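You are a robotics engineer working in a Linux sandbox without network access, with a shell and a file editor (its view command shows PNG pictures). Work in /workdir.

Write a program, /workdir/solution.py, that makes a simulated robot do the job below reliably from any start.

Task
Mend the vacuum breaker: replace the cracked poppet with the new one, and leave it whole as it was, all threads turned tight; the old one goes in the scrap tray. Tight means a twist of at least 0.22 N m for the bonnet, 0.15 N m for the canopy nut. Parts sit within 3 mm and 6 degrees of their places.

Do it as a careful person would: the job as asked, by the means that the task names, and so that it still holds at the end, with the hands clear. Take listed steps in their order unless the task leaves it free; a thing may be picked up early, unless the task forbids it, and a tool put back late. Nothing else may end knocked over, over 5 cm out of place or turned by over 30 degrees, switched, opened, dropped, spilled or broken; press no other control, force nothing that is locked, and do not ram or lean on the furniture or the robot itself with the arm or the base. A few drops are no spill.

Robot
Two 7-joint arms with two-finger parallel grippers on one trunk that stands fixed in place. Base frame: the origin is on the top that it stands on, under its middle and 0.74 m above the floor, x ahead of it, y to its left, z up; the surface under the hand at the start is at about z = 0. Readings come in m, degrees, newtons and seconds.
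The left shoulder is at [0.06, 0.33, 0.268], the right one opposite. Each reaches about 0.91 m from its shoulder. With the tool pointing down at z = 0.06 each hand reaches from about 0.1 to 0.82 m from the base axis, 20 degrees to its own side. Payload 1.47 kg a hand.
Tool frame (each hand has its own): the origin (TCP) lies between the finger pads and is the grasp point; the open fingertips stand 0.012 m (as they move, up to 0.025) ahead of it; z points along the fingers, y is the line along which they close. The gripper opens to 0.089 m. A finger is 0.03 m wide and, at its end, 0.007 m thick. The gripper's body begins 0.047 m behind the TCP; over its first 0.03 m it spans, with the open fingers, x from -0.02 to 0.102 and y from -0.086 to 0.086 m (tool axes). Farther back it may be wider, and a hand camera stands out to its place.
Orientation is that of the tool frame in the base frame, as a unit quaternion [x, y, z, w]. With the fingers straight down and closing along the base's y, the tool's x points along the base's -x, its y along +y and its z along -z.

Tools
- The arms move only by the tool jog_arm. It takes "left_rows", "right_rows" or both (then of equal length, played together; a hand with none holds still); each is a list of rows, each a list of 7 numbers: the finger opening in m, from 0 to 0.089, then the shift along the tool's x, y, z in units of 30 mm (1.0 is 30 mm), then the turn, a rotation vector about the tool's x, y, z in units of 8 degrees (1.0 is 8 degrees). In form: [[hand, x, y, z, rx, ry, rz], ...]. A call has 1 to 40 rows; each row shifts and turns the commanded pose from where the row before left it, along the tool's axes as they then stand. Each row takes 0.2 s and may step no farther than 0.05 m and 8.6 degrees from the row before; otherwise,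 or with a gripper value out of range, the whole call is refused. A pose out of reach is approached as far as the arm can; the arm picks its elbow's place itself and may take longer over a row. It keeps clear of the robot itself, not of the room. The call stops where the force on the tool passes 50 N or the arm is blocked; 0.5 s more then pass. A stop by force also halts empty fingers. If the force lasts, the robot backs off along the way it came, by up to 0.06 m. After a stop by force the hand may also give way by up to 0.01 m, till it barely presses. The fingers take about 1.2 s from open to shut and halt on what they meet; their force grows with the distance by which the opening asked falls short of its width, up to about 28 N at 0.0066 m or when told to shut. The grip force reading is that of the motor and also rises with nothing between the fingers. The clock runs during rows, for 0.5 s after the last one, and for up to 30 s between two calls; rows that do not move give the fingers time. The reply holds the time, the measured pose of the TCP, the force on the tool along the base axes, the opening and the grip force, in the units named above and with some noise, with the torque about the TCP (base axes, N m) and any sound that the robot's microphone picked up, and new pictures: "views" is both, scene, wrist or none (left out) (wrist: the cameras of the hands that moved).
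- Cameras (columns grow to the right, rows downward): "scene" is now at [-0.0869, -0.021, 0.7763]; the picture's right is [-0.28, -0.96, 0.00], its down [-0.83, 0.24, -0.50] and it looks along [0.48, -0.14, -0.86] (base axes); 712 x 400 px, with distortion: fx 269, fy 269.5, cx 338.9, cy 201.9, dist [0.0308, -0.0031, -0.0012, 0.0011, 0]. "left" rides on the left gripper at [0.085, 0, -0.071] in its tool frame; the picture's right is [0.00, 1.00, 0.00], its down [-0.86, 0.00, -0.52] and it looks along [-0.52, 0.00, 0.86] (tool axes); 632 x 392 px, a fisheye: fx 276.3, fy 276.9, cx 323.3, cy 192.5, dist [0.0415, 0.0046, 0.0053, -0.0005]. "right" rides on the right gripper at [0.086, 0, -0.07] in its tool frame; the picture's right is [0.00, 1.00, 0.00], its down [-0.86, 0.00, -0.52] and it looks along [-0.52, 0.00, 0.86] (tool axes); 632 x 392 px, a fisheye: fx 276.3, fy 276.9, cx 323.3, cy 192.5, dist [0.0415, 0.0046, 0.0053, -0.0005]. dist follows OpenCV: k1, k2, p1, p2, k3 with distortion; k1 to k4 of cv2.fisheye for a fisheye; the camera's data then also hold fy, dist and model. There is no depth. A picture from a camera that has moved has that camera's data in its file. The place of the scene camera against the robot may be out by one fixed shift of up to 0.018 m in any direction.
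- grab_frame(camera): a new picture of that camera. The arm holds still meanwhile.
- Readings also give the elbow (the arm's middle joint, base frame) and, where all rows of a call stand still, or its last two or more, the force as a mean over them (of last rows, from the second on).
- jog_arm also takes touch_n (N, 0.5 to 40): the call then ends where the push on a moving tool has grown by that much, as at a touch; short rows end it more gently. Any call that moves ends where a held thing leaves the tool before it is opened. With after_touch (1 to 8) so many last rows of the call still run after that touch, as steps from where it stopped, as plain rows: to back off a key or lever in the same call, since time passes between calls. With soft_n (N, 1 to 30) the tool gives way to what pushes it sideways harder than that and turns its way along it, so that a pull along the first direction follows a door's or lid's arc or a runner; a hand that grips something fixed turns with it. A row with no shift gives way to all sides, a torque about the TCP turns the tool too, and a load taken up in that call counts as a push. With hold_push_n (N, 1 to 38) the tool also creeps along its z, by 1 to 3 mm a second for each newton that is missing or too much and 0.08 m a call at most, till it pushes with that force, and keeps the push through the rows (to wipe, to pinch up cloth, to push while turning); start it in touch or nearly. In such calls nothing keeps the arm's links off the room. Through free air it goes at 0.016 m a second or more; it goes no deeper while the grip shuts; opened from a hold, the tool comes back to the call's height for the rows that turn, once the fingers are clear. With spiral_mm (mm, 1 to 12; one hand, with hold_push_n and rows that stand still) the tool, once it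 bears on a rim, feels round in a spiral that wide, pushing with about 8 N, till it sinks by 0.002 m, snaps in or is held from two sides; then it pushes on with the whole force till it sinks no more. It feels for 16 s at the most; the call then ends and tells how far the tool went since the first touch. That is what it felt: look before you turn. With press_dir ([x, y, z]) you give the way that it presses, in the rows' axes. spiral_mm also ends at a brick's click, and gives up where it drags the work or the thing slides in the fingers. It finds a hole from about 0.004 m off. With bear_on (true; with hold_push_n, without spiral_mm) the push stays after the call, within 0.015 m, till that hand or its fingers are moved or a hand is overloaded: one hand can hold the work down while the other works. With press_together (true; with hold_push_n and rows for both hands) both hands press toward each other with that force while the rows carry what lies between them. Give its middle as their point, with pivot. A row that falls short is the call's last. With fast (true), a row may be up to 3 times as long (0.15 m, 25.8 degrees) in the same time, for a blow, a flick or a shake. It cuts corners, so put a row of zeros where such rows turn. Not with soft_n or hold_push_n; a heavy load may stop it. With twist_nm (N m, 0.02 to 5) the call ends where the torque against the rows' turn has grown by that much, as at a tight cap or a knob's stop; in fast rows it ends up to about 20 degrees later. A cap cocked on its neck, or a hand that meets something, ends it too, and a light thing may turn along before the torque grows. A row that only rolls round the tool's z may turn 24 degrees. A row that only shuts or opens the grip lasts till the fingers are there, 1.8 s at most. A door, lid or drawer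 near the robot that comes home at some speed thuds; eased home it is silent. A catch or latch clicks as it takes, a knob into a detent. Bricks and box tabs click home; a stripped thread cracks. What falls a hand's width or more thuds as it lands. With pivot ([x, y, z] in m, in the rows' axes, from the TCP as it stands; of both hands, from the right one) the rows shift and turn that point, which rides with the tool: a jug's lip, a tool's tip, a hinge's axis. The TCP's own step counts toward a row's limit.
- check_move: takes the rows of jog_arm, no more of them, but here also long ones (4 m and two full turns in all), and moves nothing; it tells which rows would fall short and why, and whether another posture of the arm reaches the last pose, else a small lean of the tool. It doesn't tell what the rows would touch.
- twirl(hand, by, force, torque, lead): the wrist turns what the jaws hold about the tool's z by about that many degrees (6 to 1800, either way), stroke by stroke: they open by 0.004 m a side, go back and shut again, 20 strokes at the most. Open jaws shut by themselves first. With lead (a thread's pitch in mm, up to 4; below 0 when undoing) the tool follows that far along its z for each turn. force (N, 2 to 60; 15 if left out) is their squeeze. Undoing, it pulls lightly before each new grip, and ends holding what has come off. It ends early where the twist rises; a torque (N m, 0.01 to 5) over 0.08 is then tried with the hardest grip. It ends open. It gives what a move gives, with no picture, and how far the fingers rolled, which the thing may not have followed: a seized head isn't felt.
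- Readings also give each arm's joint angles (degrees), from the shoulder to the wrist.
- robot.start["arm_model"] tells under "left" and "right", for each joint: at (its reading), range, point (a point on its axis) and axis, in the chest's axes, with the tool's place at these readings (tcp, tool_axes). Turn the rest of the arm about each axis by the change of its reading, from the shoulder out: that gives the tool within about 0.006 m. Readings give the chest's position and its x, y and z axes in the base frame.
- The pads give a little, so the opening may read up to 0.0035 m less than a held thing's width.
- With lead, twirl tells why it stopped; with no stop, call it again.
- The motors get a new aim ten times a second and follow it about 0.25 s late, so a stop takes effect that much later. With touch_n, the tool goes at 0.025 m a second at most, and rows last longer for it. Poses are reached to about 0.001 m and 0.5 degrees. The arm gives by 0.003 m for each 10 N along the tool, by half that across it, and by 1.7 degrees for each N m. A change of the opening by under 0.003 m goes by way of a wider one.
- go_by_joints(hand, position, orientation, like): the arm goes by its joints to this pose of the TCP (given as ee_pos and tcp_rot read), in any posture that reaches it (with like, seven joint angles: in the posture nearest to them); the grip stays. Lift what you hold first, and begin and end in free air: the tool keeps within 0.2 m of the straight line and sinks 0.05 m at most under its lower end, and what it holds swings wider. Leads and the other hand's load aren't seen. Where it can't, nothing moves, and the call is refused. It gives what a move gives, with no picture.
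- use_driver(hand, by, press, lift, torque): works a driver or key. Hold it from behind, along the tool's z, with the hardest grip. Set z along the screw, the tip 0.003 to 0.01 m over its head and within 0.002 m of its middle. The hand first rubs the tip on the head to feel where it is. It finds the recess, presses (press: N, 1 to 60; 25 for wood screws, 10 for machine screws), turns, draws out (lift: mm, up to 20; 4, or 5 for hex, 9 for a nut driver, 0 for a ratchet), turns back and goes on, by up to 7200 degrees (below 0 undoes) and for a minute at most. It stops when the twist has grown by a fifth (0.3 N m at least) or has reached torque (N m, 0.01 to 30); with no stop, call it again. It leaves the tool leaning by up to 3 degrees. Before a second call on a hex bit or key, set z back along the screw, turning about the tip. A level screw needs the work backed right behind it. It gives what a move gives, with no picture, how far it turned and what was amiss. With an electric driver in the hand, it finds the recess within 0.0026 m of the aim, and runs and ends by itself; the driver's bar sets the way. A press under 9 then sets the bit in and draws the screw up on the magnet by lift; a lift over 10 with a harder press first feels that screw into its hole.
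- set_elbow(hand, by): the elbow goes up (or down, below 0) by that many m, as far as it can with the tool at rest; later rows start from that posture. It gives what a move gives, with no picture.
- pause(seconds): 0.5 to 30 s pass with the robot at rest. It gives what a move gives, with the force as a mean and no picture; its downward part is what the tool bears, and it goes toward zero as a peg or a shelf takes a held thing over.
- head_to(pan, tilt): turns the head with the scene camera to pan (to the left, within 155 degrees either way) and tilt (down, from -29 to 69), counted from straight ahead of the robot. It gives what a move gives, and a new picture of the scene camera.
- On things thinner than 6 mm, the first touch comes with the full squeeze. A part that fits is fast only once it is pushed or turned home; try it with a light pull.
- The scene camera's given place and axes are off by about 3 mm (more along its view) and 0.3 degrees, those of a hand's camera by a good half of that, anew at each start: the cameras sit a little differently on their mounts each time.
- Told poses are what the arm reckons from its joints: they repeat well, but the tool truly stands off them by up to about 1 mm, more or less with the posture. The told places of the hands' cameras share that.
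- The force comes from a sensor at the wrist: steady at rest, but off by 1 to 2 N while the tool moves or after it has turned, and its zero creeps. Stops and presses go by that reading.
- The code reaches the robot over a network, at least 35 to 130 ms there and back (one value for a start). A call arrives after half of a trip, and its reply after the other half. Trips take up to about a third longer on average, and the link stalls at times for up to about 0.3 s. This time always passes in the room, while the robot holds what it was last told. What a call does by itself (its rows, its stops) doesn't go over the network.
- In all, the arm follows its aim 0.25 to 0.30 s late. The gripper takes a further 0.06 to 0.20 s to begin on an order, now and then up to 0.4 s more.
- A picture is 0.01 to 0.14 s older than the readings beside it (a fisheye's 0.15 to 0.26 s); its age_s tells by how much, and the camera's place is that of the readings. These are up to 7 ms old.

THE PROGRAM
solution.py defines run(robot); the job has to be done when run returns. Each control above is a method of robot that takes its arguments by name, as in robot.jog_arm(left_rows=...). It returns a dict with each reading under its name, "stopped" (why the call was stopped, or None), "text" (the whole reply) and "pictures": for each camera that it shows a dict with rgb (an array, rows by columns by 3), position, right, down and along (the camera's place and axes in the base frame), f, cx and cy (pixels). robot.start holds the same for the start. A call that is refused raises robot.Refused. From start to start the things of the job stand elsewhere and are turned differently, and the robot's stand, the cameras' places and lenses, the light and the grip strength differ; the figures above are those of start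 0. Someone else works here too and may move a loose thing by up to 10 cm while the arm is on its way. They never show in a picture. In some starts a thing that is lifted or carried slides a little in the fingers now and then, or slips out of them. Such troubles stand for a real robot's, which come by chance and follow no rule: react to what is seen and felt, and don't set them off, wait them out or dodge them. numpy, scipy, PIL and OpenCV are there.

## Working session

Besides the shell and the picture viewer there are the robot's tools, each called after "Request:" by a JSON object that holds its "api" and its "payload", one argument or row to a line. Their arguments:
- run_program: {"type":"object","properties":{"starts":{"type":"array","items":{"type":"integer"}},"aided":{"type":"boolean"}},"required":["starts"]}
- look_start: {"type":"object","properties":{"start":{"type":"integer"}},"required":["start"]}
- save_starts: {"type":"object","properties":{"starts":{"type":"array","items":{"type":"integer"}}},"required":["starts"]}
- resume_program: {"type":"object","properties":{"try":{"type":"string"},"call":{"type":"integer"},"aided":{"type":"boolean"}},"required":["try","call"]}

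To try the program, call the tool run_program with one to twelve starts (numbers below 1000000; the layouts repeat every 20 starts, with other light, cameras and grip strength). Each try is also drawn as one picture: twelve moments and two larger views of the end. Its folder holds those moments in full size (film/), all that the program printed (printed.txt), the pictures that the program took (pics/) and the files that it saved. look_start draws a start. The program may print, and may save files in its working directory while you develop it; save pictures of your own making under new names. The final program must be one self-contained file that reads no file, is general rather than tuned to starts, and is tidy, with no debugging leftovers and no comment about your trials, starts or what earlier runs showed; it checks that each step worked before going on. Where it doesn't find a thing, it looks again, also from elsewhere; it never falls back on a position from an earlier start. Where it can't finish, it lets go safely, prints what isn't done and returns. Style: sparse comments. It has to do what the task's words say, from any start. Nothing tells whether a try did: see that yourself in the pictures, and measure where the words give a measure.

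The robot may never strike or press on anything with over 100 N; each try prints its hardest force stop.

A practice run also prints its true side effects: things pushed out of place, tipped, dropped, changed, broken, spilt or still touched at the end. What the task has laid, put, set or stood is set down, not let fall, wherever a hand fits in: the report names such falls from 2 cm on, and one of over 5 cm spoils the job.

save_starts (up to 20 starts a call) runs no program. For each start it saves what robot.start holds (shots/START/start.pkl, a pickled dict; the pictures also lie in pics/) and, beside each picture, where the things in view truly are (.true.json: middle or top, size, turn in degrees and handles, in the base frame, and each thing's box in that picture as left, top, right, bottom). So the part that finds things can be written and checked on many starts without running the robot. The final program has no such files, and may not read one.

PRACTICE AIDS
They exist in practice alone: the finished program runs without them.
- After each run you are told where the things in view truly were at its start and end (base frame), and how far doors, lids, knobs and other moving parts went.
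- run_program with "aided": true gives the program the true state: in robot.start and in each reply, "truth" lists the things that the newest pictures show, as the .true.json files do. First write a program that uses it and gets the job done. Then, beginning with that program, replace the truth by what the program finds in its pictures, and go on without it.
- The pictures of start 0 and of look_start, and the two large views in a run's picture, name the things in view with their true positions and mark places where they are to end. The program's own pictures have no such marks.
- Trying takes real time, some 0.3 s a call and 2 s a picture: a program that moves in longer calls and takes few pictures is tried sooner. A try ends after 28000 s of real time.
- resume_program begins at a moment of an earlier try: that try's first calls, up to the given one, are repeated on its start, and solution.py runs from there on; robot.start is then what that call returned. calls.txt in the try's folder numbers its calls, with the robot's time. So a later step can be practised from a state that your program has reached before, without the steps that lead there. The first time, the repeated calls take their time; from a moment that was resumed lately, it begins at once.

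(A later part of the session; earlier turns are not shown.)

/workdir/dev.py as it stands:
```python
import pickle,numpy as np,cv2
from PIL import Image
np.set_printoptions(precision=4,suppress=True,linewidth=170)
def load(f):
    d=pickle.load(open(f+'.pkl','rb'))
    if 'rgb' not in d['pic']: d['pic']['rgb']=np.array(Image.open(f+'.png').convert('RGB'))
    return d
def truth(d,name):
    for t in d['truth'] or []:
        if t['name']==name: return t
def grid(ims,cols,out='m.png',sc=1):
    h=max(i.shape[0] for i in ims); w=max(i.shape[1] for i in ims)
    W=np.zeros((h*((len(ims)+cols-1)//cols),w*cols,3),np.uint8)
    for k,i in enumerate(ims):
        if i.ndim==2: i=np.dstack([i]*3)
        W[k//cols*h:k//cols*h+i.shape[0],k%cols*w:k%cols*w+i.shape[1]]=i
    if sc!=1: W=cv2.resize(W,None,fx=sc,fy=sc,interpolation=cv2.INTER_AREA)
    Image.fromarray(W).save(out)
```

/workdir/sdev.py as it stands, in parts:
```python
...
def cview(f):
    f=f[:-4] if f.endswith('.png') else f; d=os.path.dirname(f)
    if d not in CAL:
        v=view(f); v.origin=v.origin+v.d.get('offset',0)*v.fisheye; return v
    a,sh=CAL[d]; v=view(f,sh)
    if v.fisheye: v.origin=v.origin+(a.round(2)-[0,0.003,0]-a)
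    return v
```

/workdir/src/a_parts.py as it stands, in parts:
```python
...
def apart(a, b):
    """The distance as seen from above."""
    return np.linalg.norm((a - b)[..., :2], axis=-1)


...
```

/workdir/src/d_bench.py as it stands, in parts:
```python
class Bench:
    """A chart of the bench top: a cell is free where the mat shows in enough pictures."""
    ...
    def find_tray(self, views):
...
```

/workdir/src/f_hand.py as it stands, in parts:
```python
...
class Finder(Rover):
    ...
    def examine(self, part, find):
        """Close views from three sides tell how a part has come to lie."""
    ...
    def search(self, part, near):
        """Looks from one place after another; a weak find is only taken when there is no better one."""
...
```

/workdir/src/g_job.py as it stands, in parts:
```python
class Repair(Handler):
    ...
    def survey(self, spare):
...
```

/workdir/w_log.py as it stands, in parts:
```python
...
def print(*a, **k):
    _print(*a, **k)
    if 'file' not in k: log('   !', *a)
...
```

Request:
{"api": "run_program", "payload": {
  "starts": [20,21,22,23,24,25,26,27,28,29,30,39],
  "aided": true
}}

```text
start 20: the program ran to its end; ended at 620 s after 311 calls; force stops 0; side effects: none; picture: runs/032_start20/film.png
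truly, at the start (base frame, m): new poppet middle [0.144, -0.197, 0.029], turned 83.0 degrees; canopy middle [0.42, -0.173, 0.14], turned -90.0 degrees; bonnet middle [0.42, -0.173, 0.139], turned -90.0 degrees; canopy nut middle [0.42, -0.173, 0.167], turned -90.0 degrees; scrap top [0.307, -0.138, 0.004], turned 58.0 degrees; faucet handle middle [0.425, -0.008, 0.017], turned -90.0 degrees; blue cartridge middle [0.345, -0.008, 0.025], turned -90.0 degrees; handle flange middle [0.265, -0.008, 0.019], turned -90.0 degrees; bonnet nut middle [0.345, 0.067, 0.011], turned -90.0 degrees; scrap tray middle [0.307, -0.138, 0.014], turned 58.0 degrees; red button middle [0.425, 0.067, 0.008], turned -90.0 degrees; spout cap middle [0.5, 0.062, 0.01], turned -90.0 degrees; seat seal middle [0.265, 0.067, 0.005], turned -90.0 degrees; leaflet middle [0.607, -0.33, 0.133], turned -84.0 degrees; swivel spout middle [0.285, 0.24, 0.053], turned 0.0 degrees
truly, at the end (base frame, m): canopy middle [0.42, -0.174, 0.14], turned -90.0 degrees; bonnet middle [0.42, -0.173, 0.139], turned -121.0 degrees; canopy nut middle [0.42, -0.173, 0.167], turned -143.0 degrees; cracked poppet middle [0.31, -0.136, 0.033], turned -113.0 degrees; scrap top [0.307, -0.138, 0.004], turned 58.0 degrees; scrap tray middle [0.307, -0.138, 0.014], turned 58.0 degrees; handle flange middle [0.265, -0.008, 0.019], turned -90.0 degrees; blue cartridge middle [0.345, -0.008, 0.025], turned -90.0 degrees; faucet handle middle [0.425, -0.008, 0.017], turned -90.0 degrees; bonnet nut middle [0.345, 0.067, 0.011], turned -90.0 degrees; seat seal middle [0.265, 0.067, 0.005], turned -90.0 degrees; red button middle [0.425, 0.067, 0.008], turned -90.0 degrees; spout cap middle [0.5, 0.062, 0.01], turned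 -90.0 degrees; leaflet middle [0.607, -0.33, 0.133], turned -84.0 degrees; swivel spout middle [0.285, 0.24, 0.053], turned 0.0 degrees
The vacuum breaker is mended.

start 21: the program ran to its end; ended at 1044 s after 500 calls; force stops 0; side effects: none; picture: runs/032_start21/film.png
truly, at the start (base frame, m): new poppet middle [0.23, -0.234, 0.029], turned -163.0 degrees; canopy middle [0.42, -0.073, 0.14], turned -90.0 degrees; canopy nut middle [0.42, -0.073, 0.167], turned -90.0 degrees; scrap top [0.25, -0.053, 0.004], turned -175.0 degrees; faucet handle middle [0.425, 0.092, 0.017], turned -90.0 degrees; blue cartridge middle [0.345, 0.092, 0.025], turned -90.0 degrees; handle flange middle [0.265, 0.092, 0.019], turned -90.0 degrees; bonnet nut middle [0.345, 0.167, 0.011], turned -90.0 degrees; red button middle [0.425, 0.167, 0.008], turned -90.0 degrees; spout cap middle [0.5, 0.162, 0.01], turned -90.0 degrees; scrap tray middle [0.25, -0.053, 0.014], turned -175.0 degrees; seat seal middle [0.265, 0.167, 0.005], turned -90.0 degrees; leaflet middle [0.619, -0.184, 0.133], turned -84.0 degrees; swivel spout middle [0.285, 0.34, 0.053], turned 0.0 degrees
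truly, at the end (base frame, m): new poppet middle [0.23, -0.234, 0.029], turned -163.0 degrees; canopy middle [0.42, -0.073, 0.14], turned -90.0 degrees; bonnet middle [0.42, -0.073, 0.139], turned -90.0 degrees; canopy nut middle [0.298, -0.004, 0.015], turned 126.0 degrees; scrap top [0.24, -0.057, 0.004], turned -173.0 degrees; leaflet middle [0.619, -0.184, 0.133], turned -84.0 degrees; faucet handle middle [0.425, 0.092, 0.017], turned -90.0 degrees; blue cartridge middle [0.345, 0.092, 0.025], turned -90.0 degrees; scrap tray middle [0.24, -0.057, 0.014], turned -173.0 degrees; handle flange middle [0.265, 0.092, 0.019], turned -90.0 degrees; red button middle [0.425, 0.167, 0.008], turned -90.0 degrees; bonnet nut middle [0.345, 0.167, 0.011], turned -90.0 degrees; spout cap middle [0.5, 0.162, 0.01], turned -90.0 degrees; seat seal middle [0.265, 0.167, 0.005], turned -90.0 degrees
Trying again: the canopy nut is not in the fingers.
Trying again: the hand cannot get at the canopy nut.
Trying again: the hand cannot get at the canopy nut.
Trying again: the hand cannot get at the canopy nut.
Stopped: the hand cannot get at the canopy nut. Not done: take off the canopy nut; take off the canopy; take off the bonnet; scrap the cracked poppet; fit the new poppet; fit the bonnet; fit the canopy; fit the canopy nut; check on the cracked poppet

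start 22: the program ran to its end; ended at 695 s after 338 calls; force stops 0; side effects: none; picture: runs/032_start22/film.png
truly, at the start (base frame, m): new poppet middle [0.206, -0.2, 0.029], turned 27.0 degrees; canopy middle [0.37, -0.073, 0.14], turned -90.0 degrees; bonnet middle [0.37, -0.073, 0.139], turned -90.0 degrees; canopy nut middle [0.37, -0.073, 0.167], turned -90.0 degrees; scrap top [0.23, -0.023, 0.004], turned -90.0 degrees; faucet handle middle [0.375, 0.092, 0.017], turned -90.0 degrees; blue cartridge middle [0.295, 0.092, 0.025], turned -90.0 degrees; red button middle [0.375, 0.167, 0.008], turned -90.0 degrees; spout cap middle [0.45, 0.162, 0.01], turned -90.0 degrees; bonnet nut middle [0.295, 0.167, 0.011], turned -90.0 degrees; leaflet middle [0.572, -0.248, 0.133], turned -86.0 degrees; handle flange middle [0.215, 0.092, 0.019], turned -90.0 degrees; scrap tray middle [0.23, -0.023, 0.014], turned -90.0 degrees; seat seal middle [0.215, 0.167, 0.005], turned -90.0 degrees; swivel spout middle [0.235, 0.34, 0.053], turned 0.0 degrees; leaflet middle [0.591, 0.367, 0.133], turned -90.0 degrees
truly, at the end (base frame, m): canopy middle [0.371, -0.073, 0.14], turned -96.0 degrees; canopy nut middle [0.37, -0.073, 0.167], turned -140.0 degrees; cracked poppet middle [0.23, -0.026, 0.033], turned -100.0 degrees; scrap top [0.23, -0.024, 0.004], turned -90.0 degrees; scrap tray middle [0.23, -0.024, 0.014], turned -90.0 degrees; handle flange middle [0.215, 0.092, 0.019], turned -90.0 degrees; blue cartridge middle [0.295, 0.092, 0.025], turned -90.0 degrees; faucet handle middle [0.375, 0.092, 0.017], turned -90.0 degrees; bonnet nut middle [0.295, 0.167, 0.011], turned -90.0 degrees; seat seal middle [0.215, 0.167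, 0.005], turned -90.0 degrees; red button middle [0.375, 0.167, 0.008], turned -90.0 degrees; spout cap middle [0.45, 0.162, 0.01], turned -90.0 degrees; swivel spout middle [0.235, 0.34, 0.053], turned 0.0 degrees; leaflet middle [0.572, -0.248, 0.133], turned -86.0 degrees
The vacuum breaker is mended.

start 23: the program ran to its end; ended at 617 s after 306 calls; force stops 0; side effects: none; picture: runs/032_start23/film.png
truly, at the start (base frame, m): new poppet middle [0.203, -0.125, 0.029], turned -178.0 degrees; canopy middle [0.37, -0.073, 0.14], turned -90.0 degrees; bonnet middle [0.37, -0.073, 0.139], turned -90.0 degrees; canopy nut middle [0.37, -0.073, 0.167], turned -90.0 degrees; scrap top [0.255, -0.014, 0.004], turned 70.0 degrees; faucet handle middle [0.375, 0.092, 0.017], turned -90.0 degrees; blue cartridge middle [0.295, 0.092, 0.025], turned -90.0 degrees; red button middle [0.375, 0.167, 0.008], turned -90.0 degrees; spout cap middle [0.45, 0.162, 0.01], turned -90.0 degrees; bonnet nut middle [0.295, 0.167, 0.011], turned -90.0 degrees; leaflet middle [0.571, -0.173, 0.133], turned -98.0 degrees; handle flange middle [0.215, 0.092, 0.019], turned -90.0 degrees; scrap tray middle [0.255, -0.014, 0.014], turned 70.0 degrees; seat seal middle [0.215, 0.167, 0.005], turned -90.0 degrees; swivel spout middle [0.235, 0.34, 0.053], turned 0.0 degrees; leaflet middle [0.591, 0.367, 0.133], turned -90.0 degrees
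truly, at the end (base frame, m): canopy middle [0.37, -0.073, 0.14], turned -91.0 degrees; bonnet middle [0.37, -0.073, 0.139], turned -124.0 degrees; canopy nut middle [0.37, -0.073, 0.167], turned -141.0 degrees; cracked poppet middle [0.256, -0.016, 0.033], turned -98.0 degrees; scrap top [0.255, -0.014, 0.004], turned 70.0 degrees; scrap tray middle [0.255, -0.014, 0.014], turned 70.0 degrees; handle flange middle [0.215, 0.092, 0.019], turned -90.0 degrees; blue cartridge middle [0.295, 0.092, 0.025], turned -90.0 degrees; faucet handle middle [0.375, 0.092, 0.017], turned -90.0 degrees; bonnet nut middle [0.295, 0.167, 0.011], turned -90.0 degrees; seat seal middle [0.215, 0.167, 0.005], turned -90.0 degrees; red button middle [0.375, 0.167, 0.008], turned -90.0 degrees; spout cap middle [0.45, 0.162, 0.01], turned -90.0 degrees; leaflet middle [0.571, -0.173, 0.133], turned -98.0 degrees; swivel spout middle [0.235, 0.34, 0.053], turned 0.0 degrees
The vacuum breaker is mended.

start 24: the program ran to its end; ended at 667 s after 339 calls; force stops 0; side effects: none; picture: runs/032_start24/film.png
truly, at the start (base frame, m): new poppet middle [0.438, -0.078, 0.029], turned -21.0 degrees; canopy middle [0.37, -0.073, 0.14], turned -90.0 degrees; canopy nut middle [0.37, -0.073, 0.167], turned -90.0 degrees; scrap top [0.216, -0.042, 0.004], turned 151.0 degrees; faucet handle middle [0.375, 0.092, 0.017], turned -90.0 degrees; leaflet middle [0.591, -0.263, 0.133], turned -87.0 degrees; blue cartridge middle [0.295, 0.092, 0.025], turned -90.0 degrees; red button middle [0.375, 0.167, 0.008], turned -90.0 degrees; bonnet nut middle [0.295, 0.167, 0.011], turned -90.0 degrees; spout cap middle [0.45, 0.162, 0.01], turned -90.0 degrees;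 handle flange middle [0.215, 0.092, 0.019], turned -90.0 degrees; scrap tray middle [0.216, -0.042, 0.014], turned 151.0 degrees
truly, at the end (base frame, m): canopy middle [0.371, -0.074, 0.14], turned -97.0 degrees; bonnet middle [0.37, -0.073, 0.139], turned -125.0 degrees; canopy nut middle [0.37, -0.073, 0.167], turned -140.0 degrees; cracked poppet middle [0.221, -0.045, 0.033], turned -101.0 degrees; scrap top [0.216, -0.042, 0.004], turned 151.0 degrees; scrap tray middle [0.216, -0.042, 0.014], turned 151.0 degrees; handle flange middle [0.215, 0.092, 0.019], turned -90.0 degrees; blue cartridge middle [0.295, 0.092, 0.025], turned -90.0 degrees; faucet handle middle [0.375, 0.092, 0.017], turned -90.0 degrees; seat seal middle [0.215, 0.167, 0.005], turned -90.0 degrees; bonnet nut middle [0.295, 0.167, 0.011], turned -90.0 degrees; red button middle [0.375, 0.167, 0.008], turned -90.0 degrees; spout cap middle [0.45, 0.162, 0.01], turned -90.0 degrees; swivel spout middle [0.235, 0.34, 0.053], turned 0.0 degrees
Trying again: the canopy is not in the fingers.
The vacuum breaker is mended.

start 25: the program ran to its end; ended at 658 s after 332 calls; force stops 0; side effects: none; picture: runs/032_start25/film.png
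truly, at the start (base frame, m): new poppet middle [0.157, -0.196, 0.029], turned -112.0 degrees; canopy middle [0.32, -0.073, 0.14], turned -90.0 degrees; bonnet middle [0.32, -0.073, 0.139], turned -90.0 degrees; canopy nut middle [0.32, -0.073, 0.167], turned -90.0 degrees; scrap top [0.169, -0.069, 0.004], turned -179.0 degrees; leaflet middle [0.526, -0.227, 0.133], turned -91.0 degrees; faucet handle middle [0.325, 0.092, 0.017], turned -90.0 degrees; blue cartridge middle [0.245, 0.092, 0.025], turned -90.0 degrees; spout cap middle [0.4, 0.162, 0.01], turned -90.0 degrees; red button middle [0.325, 0.167, 0.008], turned -90.0 degrees; bonnet nut middle [0.245, 0.167, 0.011], turned -90.0 degrees; handle flange middle [0.165, 0.092, 0.019], turned -90.0 degrees
truly, at the end (base frame, m): canopy middle [0.321, -0.073, 0.14], turned -90.0 degrees; bonnet middle [0.32, -0.073, 0.139], turned -118.0 degrees; canopy nut middle [0.32, -0.073, 0.167], turned -131.0 degrees; cracked poppet middle [0.17, -0.071, 0.033], turned -107.0 degrees; scrap top [0.169, -0.069, 0.004], turned -179.0 degrees; scrap tray middle [0.169, -0.069, 0.014], turned -179.0 degrees; handle flange middle [0.165, 0.092, 0.019], turned -90.0 degrees; blue cartridge middle [0.245, 0.092, 0.025], turned -90.0 degrees; faucet handle middle [0.325, 0.092, 0.017], turned -90.0 degrees; seat seal middle [0.165, 0.167, 0.005], turned -90.0 degrees; bonnet nut middle [0.245, 0.167, 0.011], turned -90.0 degrees; red button middle [0.325, 0.167, 0.008], turned -90.0 degrees; leaflet middle [0.526, -0.227, 0.133], turned -91.0 degrees; spout cap middle [0.4, 0.162, 0.01], turned -90.0 degrees
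The vacuum breaker is mended.

start 26: the program ran to its end; ended at 607 s after 310 calls; force stops 0; side effects: none; picture: runs/032_start26/film.png
truly, at the start (base frame, m): new poppet middle [0.198, -0.185, 0.029], turned -113.0 degrees; canopy middle [0.37, -0.073, 0.14], turned -90.0 degrees; bonnet middle [0.37, -0.073, 0.139], turned -90.0 degrees; canopy nut middle [0.37, -0.073, 0.167], turned -90.0 degrees; scrap top [0.242, -0.029, 0.004], turned -81.0 degrees; leaflet middle [0.577, -0.251, 0.133], turned -88.0 degrees; faucet handle middle [0.375, 0.092, 0.017], turned -90.0 degrees; spout cap middle [0.45, 0.162, 0.01], turned -90.0 degrees; red button middle [0.375, 0.167, 0.008], turned -90.0 degrees; blue cartridge middle [0.295, 0.092, 0.025], turned -90.0 degrees; bonnet nut middle [0.295, 0.167, 0.011], turned -90.0 degrees
truly, at the end (base frame, m): canopy middle [0.37, -0.074, 0.14], turned -91.0 degrees; bonnet middle [0.37, -0.073, 0.139], turned -45.0 degrees; canopy nut middle [0.37, -0.073, 0.167], turned -136.0 degrees; cracked poppet middle [0.245, -0.03, 0.033], turned -100.0 degrees; scrap top [0.242, -0.029, 0.004], turned -81.0 degrees; scrap tray middle [0.242, -0.029, 0.014], turned -81.0 degrees; handle flange middle [0.215, 0.092, 0.019], turned -90.0 degrees; blue cartridge middle [0.295, 0.092, 0.025], turned -90.0 degrees; faucet handle middle [0.375, 0.092, 0.017], turned -90.0 degrees; bonnet nut middle [0.295, 0.167, 0.011], turned -90.0 degrees; seat seal middle [0.215, 0.167, 0.005], turned -90.0 degrees; red button middle [0.375, 0.167, 0.008], turned -90.0 degrees; spout cap middle [0.45, 0.162, 0.01], turned -90.0 degrees; swivel spout middle [0.235, 0.34, 0.053], turned 0.0 degrees;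 leaflet middle [0.577, -0.251, 0.133], turned -88.0 degrees
The vacuum breaker is mended.

start 27: the program ran to its end; ended at 659 s after 335 calls; force stops 0; side effects: none; picture: runs/032_start27/film.png
truly, at the start (base frame, m): new poppet middle [0.245, -0.295, 0.029], turned -170.0 degrees; canopy middle [0.42, -0.173, 0.14], turned -90.0 degrees; canopy nut middle [0.42, -0.173, 0.167], turned -90.0 degrees; scrap top [0.28, -0.123, 0.004], turned -90.0 degrees; faucet handle middle [0.425, -0.008, 0.017], turned -90.0 degrees; blue cartridge middle [0.345, -0.008, 0.025], turned -90.0 degrees; handle flange middle [0.265, -0.008, 0.019], turned -90.0 degrees; bonnet nut middle [0.345, 0.067, 0.011], turned -90.0 degrees; red button middle [0.425, 0.067, 0.008], turned -90.0 degrees; scrap tray middle [0.28, -0.123, 0.014], turned -90.0 degrees; spout cap middle [0.5, 0.062, 0.01], turned -90.0 degrees; seat seal middle [0.265, 0.067, 0.005], turned -90.0 degrees; swivel spout middle [0.285, 0.24, 0.053], turned 0.0 degrees; leaflet middle [0.638, -0.274, 0.133], turned -92.0 degrees
truly, at the end (base frame, m): canopy middle [0.42, -0.173, 0.14], turned -91.0 degrees; bonnet middle [0.42, -0.173, 0.139], turned -122.0 degrees; canopy nut middle [0.42, -0.173, 0.167], turned -144.0 degrees; cracked poppet middle [0.285, -0.125, 0.033], turned -98.0 degrees; scrap top [0.28, -0.123, 0.004], turned -90.0 degrees; scrap tray middle [0.28, -0.123, 0.014], turned -90.0 degrees; handle flange middle [0.265, -0.008, 0.019], turned -90.0 degrees; blue cartridge middle [0.345, -0.008, 0.025], turned -90.0 degrees; faucet handle middle [0.425, -0.008, 0.017], turned -90.0 degrees; bonnet nut middle [0.345, 0.067, 0.011], turned -90.0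 degrees; seat seal middle [0.265, 0.067, 0.005], turned -90.0 degrees; red button middle [0.425, 0.067, 0.008], turned -90.0 degrees; spout cap middle [0.5, 0.062, 0.01], turned -90.0 degrees; leaflet middle [0.638, -0.274, 0.133], turned -92.0 degrees; swivel spout middle [0.285, 0.24, 0.053], turned 0.0 degrees
The vacuum breaker is mended.

start 28: the program ran to its end; ended at 641 s after 329 calls; force stops 0; side effects: none; picture: runs/032_start28/film.png
truly, at the start (base frame, m): new poppet middle [0.17, -0.28, 0.029], turned -40.0 degrees; canopy middle [0.37, -0.173, 0.14], turned -90.0 degrees; canopy nut middle [0.37, -0.173, 0.167], turned -90.0 degrees; scrap top [0.23, -0.123, 0.004], turned -90.0 degrees; faucet handle middle [0.375, -0.008, 0.017], turned -90.0 degrees; blue cartridge middle [0.295, -0.008, 0.025], turned -90.0 degrees; handle flange middle [0.215, -0.008, 0.019], turned -90.0 degrees; bonnet nut middle [0.295, 0.067, 0.011], turned -90.0 degrees; red button middle [0.375, 0.067, 0.008], turned -90.0 degrees; scrap tray middle [0.23, -0.123, 0.014], turned -90.0 degrees; leaflet middle [0.59, -0.26, 0.133], turned -87.0 degrees; seat seal middle [0.215, 0.067, 0.005], turned -90.0 degrees; spout cap middle [0.45, 0.062, 0.01], turned -90.0 degrees
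truly, at the end (base frame, m): canopy middle [0.37, -0.174, 0.14], turned -90.0 degrees; bonnet middle [0.37, -0.173, 0.139], turned -121.0 degrees; canopy nut middle [0.37, -0.173, 0.167], turned -126.0 degrees; cracked poppet middle [0.23, -0.125, 0.033], turned -101.0 degrees; scrap top [0.23, -0.123, 0.004], turned -90.0 degrees; scrap tray middle [0.23, -0.123, 0.014], turned -90.0 degrees; handle flange middle [0.215, -0.008, 0.019], turned -90.0 degrees; blue cartridge middle [0.295, -0.008, 0.025], turned -90.0 degrees; faucet handle middle [0.375, -0.008, 0.017], turned -90.0 degrees; bonnet nut middle [0.295, 0.067, 0.011], turned -90.0 degrees; seat seal middle [0.215, 0.067, 0.005], turned -90.0 degrees; red button middle [0.375, 0.067, 0.008], turned -90.0 degrees; spout cap middle [0.45, 0.062, 0.01], turned -90.0 degrees; leaflet middle [0.59, -0.26, 0.133], turned -87.0 degrees; swivel spout middle [0.235, 0.24, 0.053], turned 0.0 degrees
The vacuum breaker is mended.

start 29: the program ran to its end; ended at 610 s after 303 calls; force stops 0; side effects: none; picture: runs/032_start29/film.png
truly, at the start (base frame, m): new poppet middle [0.377, 0.017, 0.029], turned 30.0 degrees; canopy middle [0.37, -0.073, 0.14], turned -90.0 degrees; canopy nut middle [0.37, -0.073, 0.167], turned -90.0 degrees; scrap top [0.262, -0.021, 0.004], turned -125.0 degrees; faucet handle middle [0.375, 0.092, 0.017], turned -90.0 degrees; red button middle [0.375, 0.167, 0.008], turned -90.0 degrees; blue cartridge middle [0.295, 0.092, 0.025], turned -90.0 degrees; bonnet nut middle [0.295, 0.167, 0.011], turned -90.0 degrees; spout cap middle [0.45, 0.162, 0.01], turned -90.0 degrees; handle flange middle [0.215, 0.092, 0.019], turned -90.0 degrees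; leaflet middle [0.569, -0.261, 0.133], turned -88.0 degrees; seat seal middle [0.215, 0.167, 0.005], turned -90.0 degrees; scrap tray middle [0.262, -0.021, 0.014], turned -125.0 degrees; swivel spout middle [0.235, 0.34, 0.053], turned 0.0 degrees; leaflet middle [0.591, 0.367, 0.133], turned -90.0 degrees; spout rest middle [0.235, 0.377, 0.025], turned -90.0 degrees
truly, at the end (base frame, m): canopy middle [0.371, -0.073, 0.14], turned -91.0 degrees; bonnet middle [0.37, -0.073, 0.139], turned -122.0 degrees; canopy nut middle [0.37, -0.073, 0.167], turned -133.0 degrees; cracked poppet middle [0.265, -0.02, 0.033], turned -97.0 degrees; scrap top [0.262, -0.021, 0.004], turned -125.0 degrees; scrap tray middle [0.262, -0.021, 0.014], turned -125.0 degrees; handle flange middle [0.215, 0.092, 0.019], turned -90.0 degrees; blue cartridge middle [0.295, 0.092, 0.025], turned -90.0 degrees; faucet handle middle [0.375, 0.092, 0.017], turned -90.0 degrees; bonnet nut middle [0.295, 0.167, 0.011], turned -90.0 degrees; seat seal middle [0.215, 0.167, 0.005], turned -90.0 degrees; red button middle [0.375, 0.167, 0.008], turned -90.0 degrees; spout cap middle [0.45, 0.162, 0.01], turned -90.0 degrees; swivel spout middle [0.235, 0.34, 0.053], turned 0.0 degrees; leaflet middle [0.569, -0.261, 0.133], turned -88.0 degrees
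The vacuum breaker is mended.

start 30: the program ran to its end; ended at 879 s after 452 calls; force stops 0; side effects: none; picture: runs/032_start30/film.png
truly, at the start (base frame, m): new poppet middle [0.28, -0.236, 0.029], turned -118.0 degrees; canopy middle [0.42, -0.173, 0.14], turned -90.0 degrees; bonnet middle [0.42, -0.173, 0.139], turned -90.0 degrees; canopy nut middle [0.42, -0.173, 0.167], turned -90.0 degrees; scrap top [0.28, -0.123, 0.004], turned -90.0 degrees; faucet handle middle [0.425, -0.008, 0.017], turned -90.0 degrees; blue cartridge middle [0.345, -0.008, 0.025], turned -90.0 degrees; handle flange middle [0.265, -0.008, 0.019], turned -90.0 degrees; bonnet nut middle [0.345, 0.067, 0.011], turned -90.0 degrees; red button middle [0.425, 0.067, 0.008], turned -90.0 degrees; spout cap middle [0.5, 0.062, 0.01], turned -90.0 degrees; scrap tray middle [0.28, -0.123, 0.014], turned -90.0 degrees; seat seal middle [0.265, 0.067, 0.005], turned -90.0 degrees; leaflet middle [0.59, -0.231, 0.133], turned -89.0 degrees; swivel spout middle [0.285, 0.24, 0.053], turned 0.0 degrees
truly, at the end (base frame, m): canopy middle [0.42, -0.173, 0.14], turned -172.0 degrees; bonnet middle [0.42, -0.173, 0.139], turned 21.0 degrees; canopy nut middle [0.42, -0.173, 0.167], turned 137.0 degrees; cracked poppet middle [0.284, -0.126, 0.033], turned -100.0 degrees; scrap top [0.284, -0.124, 0.004], turned -92.0 degrees; scrap tray middle [0.284, -0.124, 0.014], turned -92.0 degrees; handle flange middle [0.265, -0.008, 0.019], turned -90.0 degrees; blue cartridge middle [0.345, -0.008, 0.025], turned -90.0 degrees; faucet handle middle [0.425, -0.008, 0.017], turned -90.0 degrees; bonnet nut middle [0.345, 0.067, 0.011], turned -90.0 degrees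; seat seal middle [0.265, 0.067, 0.005], turned -90.0 degrees; red button middle [0.425, 0.067, 0.008], turned -90.0 degrees; leaflet middle [0.59, -0.231, 0.133], turned -89.0 degrees; spout cap middle [0.5, 0.062, 0.01], turned -90.0 degrees; swivel spout middle [0.285, 0.24, 0.053], turned 0.0 degrees
Trying again: the bonnet is not in the fingers.
Trying again: the fingers do not get round the canopy nut.
The vacuum breaker is mended.

start 39: the program ran to its end; ended at 760 s after 397 calls; force stops 0; side effects: none; picture: runs/032_start39/film.png
truly, at the start (base frame, m): new poppet middle [0.215, -0.247, 0.029], turned -132.0 degrees; canopy middle [0.37, -0.073, 0.14], turned -90.0 degrees; bonnet middle [0.37, -0.073, 0.139], turned -90.0 degrees; canopy nut middle [0.37, -0.073, 0.167], turned -90.0 degrees; scrap top [0.251, -0.097, 0.004], turned -36.0 degrees; faucet handle middle [0.375, 0.092, 0.017], turned -90.0 degrees; spout cap middle [0.45, 0.162, 0.01], turned -90.0 degrees; leaflet middle [0.569, -0.245, 0.133], turned -95.0 degrees; blue cartridge middle [0.295, 0.092, 0.025], turned -90.0 degrees; red button middle [0.375, 0.167, 0.008], turned -90.0 degrees; bonnet nut middle [0.295, 0.167, 0.011], turned -90.0 degrees; scrap tray middle [0.251, -0.097, 0.014], turned -36.0 degrees; handle flange middle [0.215, 0.092, 0.019], turned -90.0 degrees
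truly, at the end (base frame, m): canopy middle [0.37, -0.074, 0.14], turned -98.0 degrees; canopy nut middle [0.37, -0.073, 0.167], turned -141.0 degrees; cracked poppet middle [0.25, -0.1, 0.033], turned -102.0 degrees; scrap top [0.251, -0.097, 0.004], turned -36.0 degrees; scrap tray middle [0.251, -0.097, 0.014], turned -36.0 degrees; handle flange middle [0.215, 0.092, 0.019], turned -90.0 degrees; blue cartridge middle [0.295, 0.092, 0.025], turned -90.0 degrees; faucet handle middle [0.375, 0.092, 0.017], turned -90.0 degrees; bonnet nut middle [0.295, 0.167, 0.011], turned -90.0 degrees; seat seal middle [0.215, 0.167, 0.005], turned -90.0 degrees; red button middle [0.375, 0.167, 0.008], turned -90.0 degrees; leaflet middle [0.569, -0.245, 0.133], turned -95.0 degrees; spout cap middle [0.45, 0.162, 0.01], turned -90.0 degrees
Trying again: the canopy is not in the fingers.
Trying again: the canopy is not in the fingers.
Trying again: the canopy is not in the fingers.
The vacuum breaker is mended.
```

```bash
cd /workdir; ./ev4.sh runs/032_start21 runs/032_start30 runs/032_start39 | cut -c1-1200; ls runs/032_start21/ | grep png | sed -n 20,70p | tr '\n' ' '
```

```text
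== runs/032_start21
F0/0:.66 p0 !canopy nut is not in fingers. F90/90:.32 C90/90:.36 F180/90:.29~88mm F90/90:.26~137mm top:.07 C90/90:.30~139mm F180/90:.34~88mm F180/90:.26~170mm C180/90:.15~170mm F90/90:.36 C90/90:.36 F90/90:.44 C90/90:.34 RESET !hand cannot get at canopy nut. F90/90:.31 top:.06 C90/90:.27~143mm F180/90:.29~87mm F90/90:.27~4mm C180/90:.15~169mm F180/90:.27~170mm C180/90:.15~169mm F90/90:.35 C90/90:.35 F90/90:.37 C90/90:.36 RESET !hand cannot get at canopy nut. F90/90:.26~138mm top:.07 C90/90:.28~139mm F180/90:.28~86mm F180/90:.28~167mm C180/90:.15~169mm F180/90:.27~170mm C180/90:.16~169mm F90/90:.35 C90/90:.38 F180/90:.27~156mm RESET !hand cannot get at canopy nut. F90/90:.19~140mm top:.06 F180/90:.29~86mm F180/90:.27~167mm C180/90:.15~169mm F180/90:.27~170mm C180/90:.16~169mm F90/90:.35 C90/90:.37 F90/90:.45 C90/90:.38 RESET !Stopped: hand cannot get at canopy nut. Not done: take off c 
== runs/032_start30
F0/0:.70 p0 p0 p0 p0 g0(0) g0(1) !bonnet is not in fingers. F90/90:.44 C90/90:.47 g0(14)rim p-58@0.15,0.12 p-58@0.12,0.09 p-58@0.23,-0.27 p-58@0.10,0.12 p-58@0.20,0.13 p-58@0.17,0.17 p-58@0.14,0.04 p-58@0.15,-0.03 p-58@0.17,0.47 p-58@0.17,0.42 p0 F90/90:.56 C90/90:.58 g0(5) p-58@0.17,0.11 p-58@0.17,0.15 p-58@0.12,0.14 p-58@0.14,0.07 p-58@0.10,0.10 p-58@0.14,0.03 p-58@0.15,-0.03 p-58@0.07,0.14 p-58@0.17,0.11 F0/0:.63 C0/0:.60 g0(0) g0(0) g0(2) !fingers do not get round canopy nut. F90/0:.17~158mm top:.68 !The vacuum breaker is mended. 
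== runs/032_start39
F0/0:.59 p0 p0 p0 p0 g0(0) g0(0) g0(0) !canopy is not in fingers. F0/0:.71 C0/0:.70 RESET g0(0) !canopy is not in fingers. F0/0:.70 C0/0:.71 g0(0) !canopy is not in fingers. F0/0:.71 C0/0:.71 g0(0) g0(2) !The vacuum breaker is mended. 
v113_nut_pick-search.png v116_nut_pick-search.png v119_nut_search-examine.png v122_nut_pick-search.png v125_nut_pick-search.png v128_nut_pick-search.png v131_nut_search-examine.png v134_nut_search-examine.png v137_nut_pick-search.png v140_nut_pick-search.png v143_nut_pick-search.png v146_nut_search-examine.png v149_nut_pick-search.png v152_nut_pick-search.png v155_nut_pick-search.png v158_nut_search-examine.png v161_nut_search-examine.png v164_nut_search-examine.png v167_nut_pick-search.png v170_nut_pick-search.png v173_nut_pick-search.png v176_nut_search-examine.png v179_nut_search-examine.png v182_nut_search-examine.png v185_nut_pick-search.png v188_nut_pick-search.png v191_nut_pick-search.png v194_nut_search-examine.png v197_nut_search-examine.png v200_nut_search-examine.png v208_nut_pick-search.png v211_nut_pick-search.png v214_nut_pick-search.png v217_nut_search-examine.png v220_nut_search-examine.png v223_nut_pick-search.png v226_nut_pick-search.png v229_nut_pick-search.png v232_nut_pick-search.png v235_nut_pick-search.png v238_nut_pick-search.png v241_nut_search-examine.png v244_nut_search-examine.png v247_nut_search-examine.png v250_nut_pick-search.png v253_nut_pick-search.png v256_nut_pick-search.png v259_nut_search-examine.png v262_nut_search-examine.png v265_nut_search-examine.png v268_nut_pick-search.png 
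```

View /workdir/runs/032_start21/film.png

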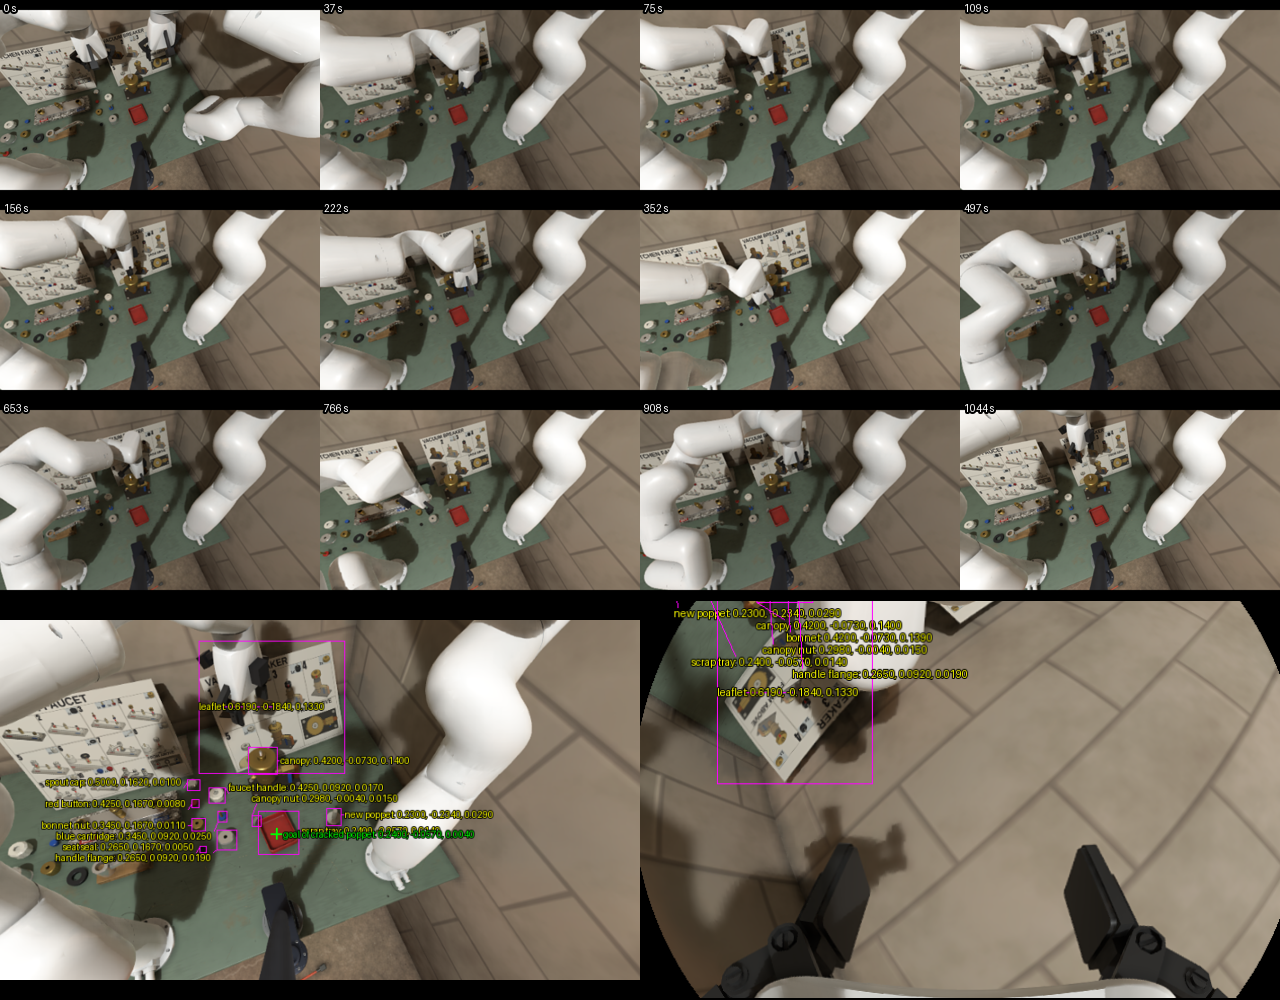

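```bash
cd /workdir && cat mont.py; cat t27.py | head -60; ls runs/032_start21/ | grep png | sed -n 1,20p | tr '\n' ' '; grep -n "not in the fingers" -B8 runs/032_start21/log.txt | cut -c1-330 | sed 's/ q7 .* Tz / Tz /'
```

```text
import sys
from PIL import Image, ImageDraw
# mont.py out cols scale [crop l,t,r,b|-] [rot|-] files
out,cols,sc,crop,rot=sys.argv[1:6]; fs=sys.argv[6:]; cols=int(cols); sc=float(sc)
ims=[]
for f in fs:
    im=Image.open(f).convert('RGB')
    if crop!='-': im=im.crop(tuple(map(int,crop.split(','))))
    if rot!='-': im=im.rotate(180)
    im=im.resize((int(im.width*sc),int(im.height*sc)),Image.BICUBIC)
    ImageDraw.Draw(im).text((3,3),'/'.join(f.split('/')[-3:]),fill=(255,255,0)); ims.append(im)
w=max(i.width for i in ims);h=max(i.height for i in ims)
W=Image.new('RGB',(w*cols,h*((len(ims)+cols-1)//cols)))
for i,im in enumerate(ims): W.paste(im,((i%cols)*w,(i//cols)*h))
W.save(out)
from sdev import *
import types
np.set_printoptions(precision=4,suppress=True)
ALL={p.name:p for p in PARTS.values()}
def job_of(d,f):
    st=pickle.load(open('shots/0/start.pkl','rb')); j=Repair(types.SimpleNamespace(start=st,Refused=KeyError))
    v=cview(f); j.breaker=v.d['breaker']; j.bench.heights=np.load(f'runs/{d}/heights.npy'); j.places={ALL[k]:Pose(*p) for k,p in v.d['places'].items()}
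    j.arm.reading=v.d['r']; j.arm.ordered=j.arm.position,j.arm.rotation; j.arm.can_follow=lambda a:True; j.tray=Tray(np.array([0.2,-0.05,0]),0)
    return j
if __name__=='__main__':
  for d,c in (('022_start24',[0.319,0.108]),('022_start31',[0.451,-0.151]),('022_start27',[0.325,-0.26])):
    j=job_of(d,sorted(glob.glob(f'runs/{d}/v*_nut_*search*.png'))[-1]); print(d,open(f'runs/{d}/log.txt').read().count('check left'))
    for pose in (Pose(np.array([*c,0]),UP),Pose(np.array([*c,0.015]),-UP)):
        j.places[NUT]=pose; t=time.time()
        try: o=j.plan_grasp(NUT,[]); print(o,round(time.time()-t,1))
        except Trouble as e: print(e)
film.png v002_x_locate-find_breaker.png v004_x_locate-circle_breaker.png v006_x_locate-circle_breaker.png v008_x_locate-circle_breaker.png v010_x_locate-circle_breaker.png v013_x_locate-circle_breaker.png v015_x_locate-circle_breaker.png v017_x_locate-circle_breaker.png v020_new_survey.png v023_new_survey.png v026_new_survey.png v092_nut_pick-search.png v095_nut_pick-search.png v098_nut_pick-search.png v101_nut_search-examine.png v104_nut_search-examine.png v107_nut_search-examine.png v110_nut_pick-search.png v113_nut_pick-search.png 80-78 148.3 nut take_off.unscrew.grip_mounted.turn [0.4206, -0.0735, 0.1989] Tz 0.03 o 0.0412   
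81-79 149.1 nut take_off.unscrew.grip_mounted.move [0.4207, -0.0733, 0.1947] Tz 0.03 o 0.0412   
82-80 150.5 nut take_off.unscrew.grip_mounted.set_grip.rest [0.4207, -0.0731, 0.1945] Tz 0.04 o 0.03   
83-81 154.9 nut take_off.unscrew.turn [0.4203, -0.0727, 0.1996] Tz 0.01 o 0.03  nut:[0.42, -0.073, 0.179],31,0  
84-82 156.3 nut take_off.move [0.4207, -0.073, 0.2199] Tz -0.01 o 0.03  nut:[0.42, -0.073, 0.199],31,0  
85-   # placing_aim (array([0.35 , 0.015, 0.   ]), 0, (150, 0)) cpu 0.1
86-84 158.9 nut park.travel [0.3512, 0.0126, 0.1271] Tz 0.0 o 0.0  nut:[0.298, -0.004, 0.015],126,90 tray:[0.24, -0.057, 0.014],-173,0 STOP stopped in row 10 (left hand): the held thing left the tool; the commanded pose is now the measured one ['hear
87-85 160.5 nut park.travel.rest [0.3515, 0.0123, 0.1275] Tz 0.01 o 0.0   
88:   ! Trying again: the canopy nut is not in the fingers.
```

```bash
cd /workdir && python3 mont.py m.png 2 1 - - runs/032_start21/v101*.png runs/032_start21/v104*.png runs/032_start21/v107*.png runs/032_start21/v095*.png; sed -n 86p runs/032_start21/log.txt | cut -c300-; grep -n "tray:" runs/032_start21/log.txt | sed 's/ q7 .* Tz / Tz /' | cut -c1-260 | head -5; grep -n "^10[1-7] " runs/032_start21/log.txt | cut -c1-140;  grep -n "check left" runs/032_start21/log.txt | cut -c1-200 | head
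```

```text
 now the measured one ['heard: thud']
86:84 158.9 nut park.travel [0.3512, 0.0126, 0.1271] Tz 0.0 o 0.0  nut:[0.298, -0.004, 0.015],126,90 tray:[0.24, -0.057, 0.014],-173,0 STOP stopped in row 10 (left hand): the held thing left the tool; the commanded pose is now the measured one ['heard: thud']
100:101 188.4 nut pick.search.examine.look.rest [0.2987, -0.003, 0.1206] q7 [53, -2, 1, 138, 0, 44, -105] E [0.0851, 0.2948, 0.5629] F [0.16
101:103 192.6 nut pick.search.examine.travel [0.2986, -0.0038, 0.1201] q7 [49, -2, 5, 138, 0, 43, 0] E [0.084, 0.295, 0.563] F [0.04, -0.91,
102:104 193.4 nut pick.search.examine.look.rest [0.2987, -0.0037, 0.1201] q7 [49, -2, 5, 138, 0, 43, 0] E [0.084, 0.295, 0.563] F [0.18, -0.
103:106 197.7 nut pick.search.examine.travel [0.299, -0.0038, 0.1206] q7 [45, -2, 9, 139, 0, 43, 105] E [0.0827, 0.2949, 0.5632] F [-0.13, -
104:107 198.5 nut pick.search.examine.look.rest [0.299, -0.0038, 0.1206] q7 [45, -2, 9, 139, 0, 43, 105] E [0.0827, 0.2949, 0.5632] F [-0.03
```

View /workdir/m.png

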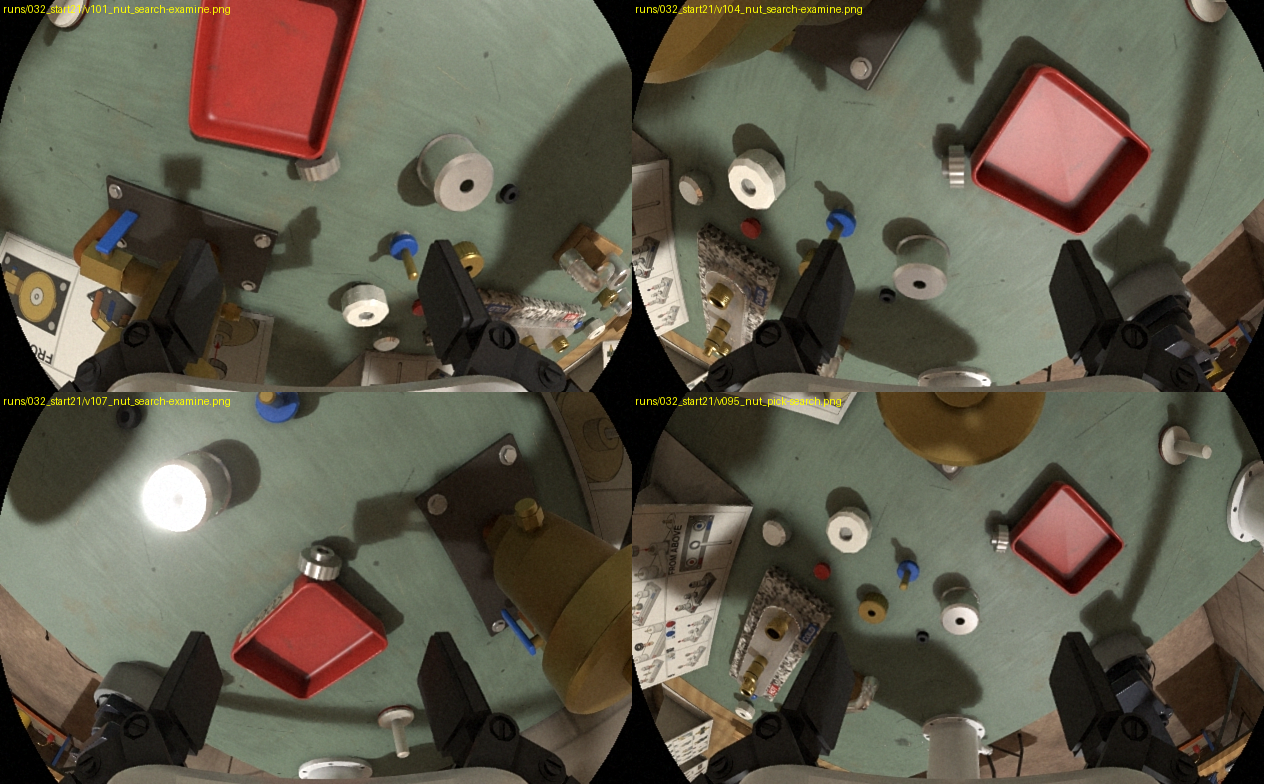

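```bash
cd /workdir && cat sdev.py; cat > t35.py <<'P'
from t27 import *
import random
random.seed(1)
b=Bench()
out=[]
for d in sorted(glob.glob('runs/03[012]_start*')):
    fs=sorted(glob.glob(d+'/v*examine.png'))[:3] or sorted(glob.glob(d+'/v*pick-search.png'))[:3]
    for name,fs in (('ex',fs),('survey',sorted(glob.glob(d+'/v*circle*.png'))[:4]+sorted(glob.glob(d+'/v*survey.png'))),('one',sorted(glob.glob(d+'/v*tray_stayed*.png'))[:1])):
        if not fs: continue
        vs=[cview(f) for f in fs]
        ts=[t for v in vs for t in v.d['truth'] if t['name']=='scrap tray']
        t0=time.time(); tr=b.find_tray(vs)
        if not ts: continue
        t=ts[-1]
        if tr is None: print(d,name,'none'); continue
        out.append((name,apart(tr.centre,np.array(t['centre']))*1e3,abs((tr.yaw-t['yaw']+90)%180-90),time.time()-t0))
print(t)
for n in ('ex','survey','one'):
    a=np.array([o[1:] for o in out if o[0]==n]); print(n,len(a),np.percentile(a,[50,90,100],axis=0).T.round(1).tolist())
P
python3 t35.py
```

```text
from dev import *
import glob,time
for _f in sorted(glob.glob('/workdir/src/*.py')): exec(compile(open(_f).read(),_f,'exec'))
def view(f,shift=None):
    d=load(f); r=dict(d['r'],pictures={'left':d['pic']}); v=View(r); v.d=d; v.name=f; v.fisheye=True
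    if shift is None: shift=d.get('shift',np.zeros(3))
    v.p=np.array(r['left_ee_pos']); return v.correct(shift,0)
PARTS={'nut':NUT,'can':CANOPY,'bon':BONNET,'old':OLD,'new':NEW}
def tpose(v,part):
    t=truth(v.d,part.name)
    if t is None or t['tilt']>8: return None
    return Pose(np.array(t['centre'])-part.height/2*UP,UP)
def crop(v,pt,half,size,im=None,gamma=0.7):
    uv=v.project(pt); r=int(half/np.linalg.norm(pt-v.origin)*v.focal[0]); k=size/(2*r)
    M=np.array([[k,0,size/2-k*uv[0]],[0,k,size/2-k*uv[1]]])
    if im is None: im=(255*(v.rgb/255)**gamma).astype(np.uint8)
    return cv2.warpAffine(im,M,(size,size),flags=cv2.INTER_CUBIC),(lambda p: v.project(p)@M[:,:2].T+M[:,2])
import os,re
CAL=pickle.load(open('/workdir/cal.pkl','rb')) if os.path.exists('/workdir/cal.pkl') else {}
def cview(f):
    f=f[:-4] if f.endswith('.png') else f; d=os.path.dirname(f)
    if d not in CAL:
        v=view(f); v.origin=v.origin+v.d.get('offset',0)*v.fisheye; return v
    a,sh=CAL[d]; v=view(f,sh)
    if v.fisheye: v.origin=v.origin+(a.round(2)-[0,0.003,0]-a)
    return v
{'name': 'scrap tray', 'centre': [0.251, -0.097, 0.014], 'size': [0.11, 0.09, 0.028], 'yaw': -36.0, 'tilt': 0, 'foot_top_z': [0.0, 0.028]}
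ex 21 [[2.2, 11.0, 34.5], [1.0, 5.0, 80.0], [0.2, 0.2, 0.2]]
survey 26 [[2.7, 5.4, 5.4], [1.0, 5.0, 5.0], [0.2, 0.2, 0.2]]
one 11 [[2.2, 3.2, 4.2], [1.0, 4.0, 5.0], [0.2, 0.2, 0.2]]
```

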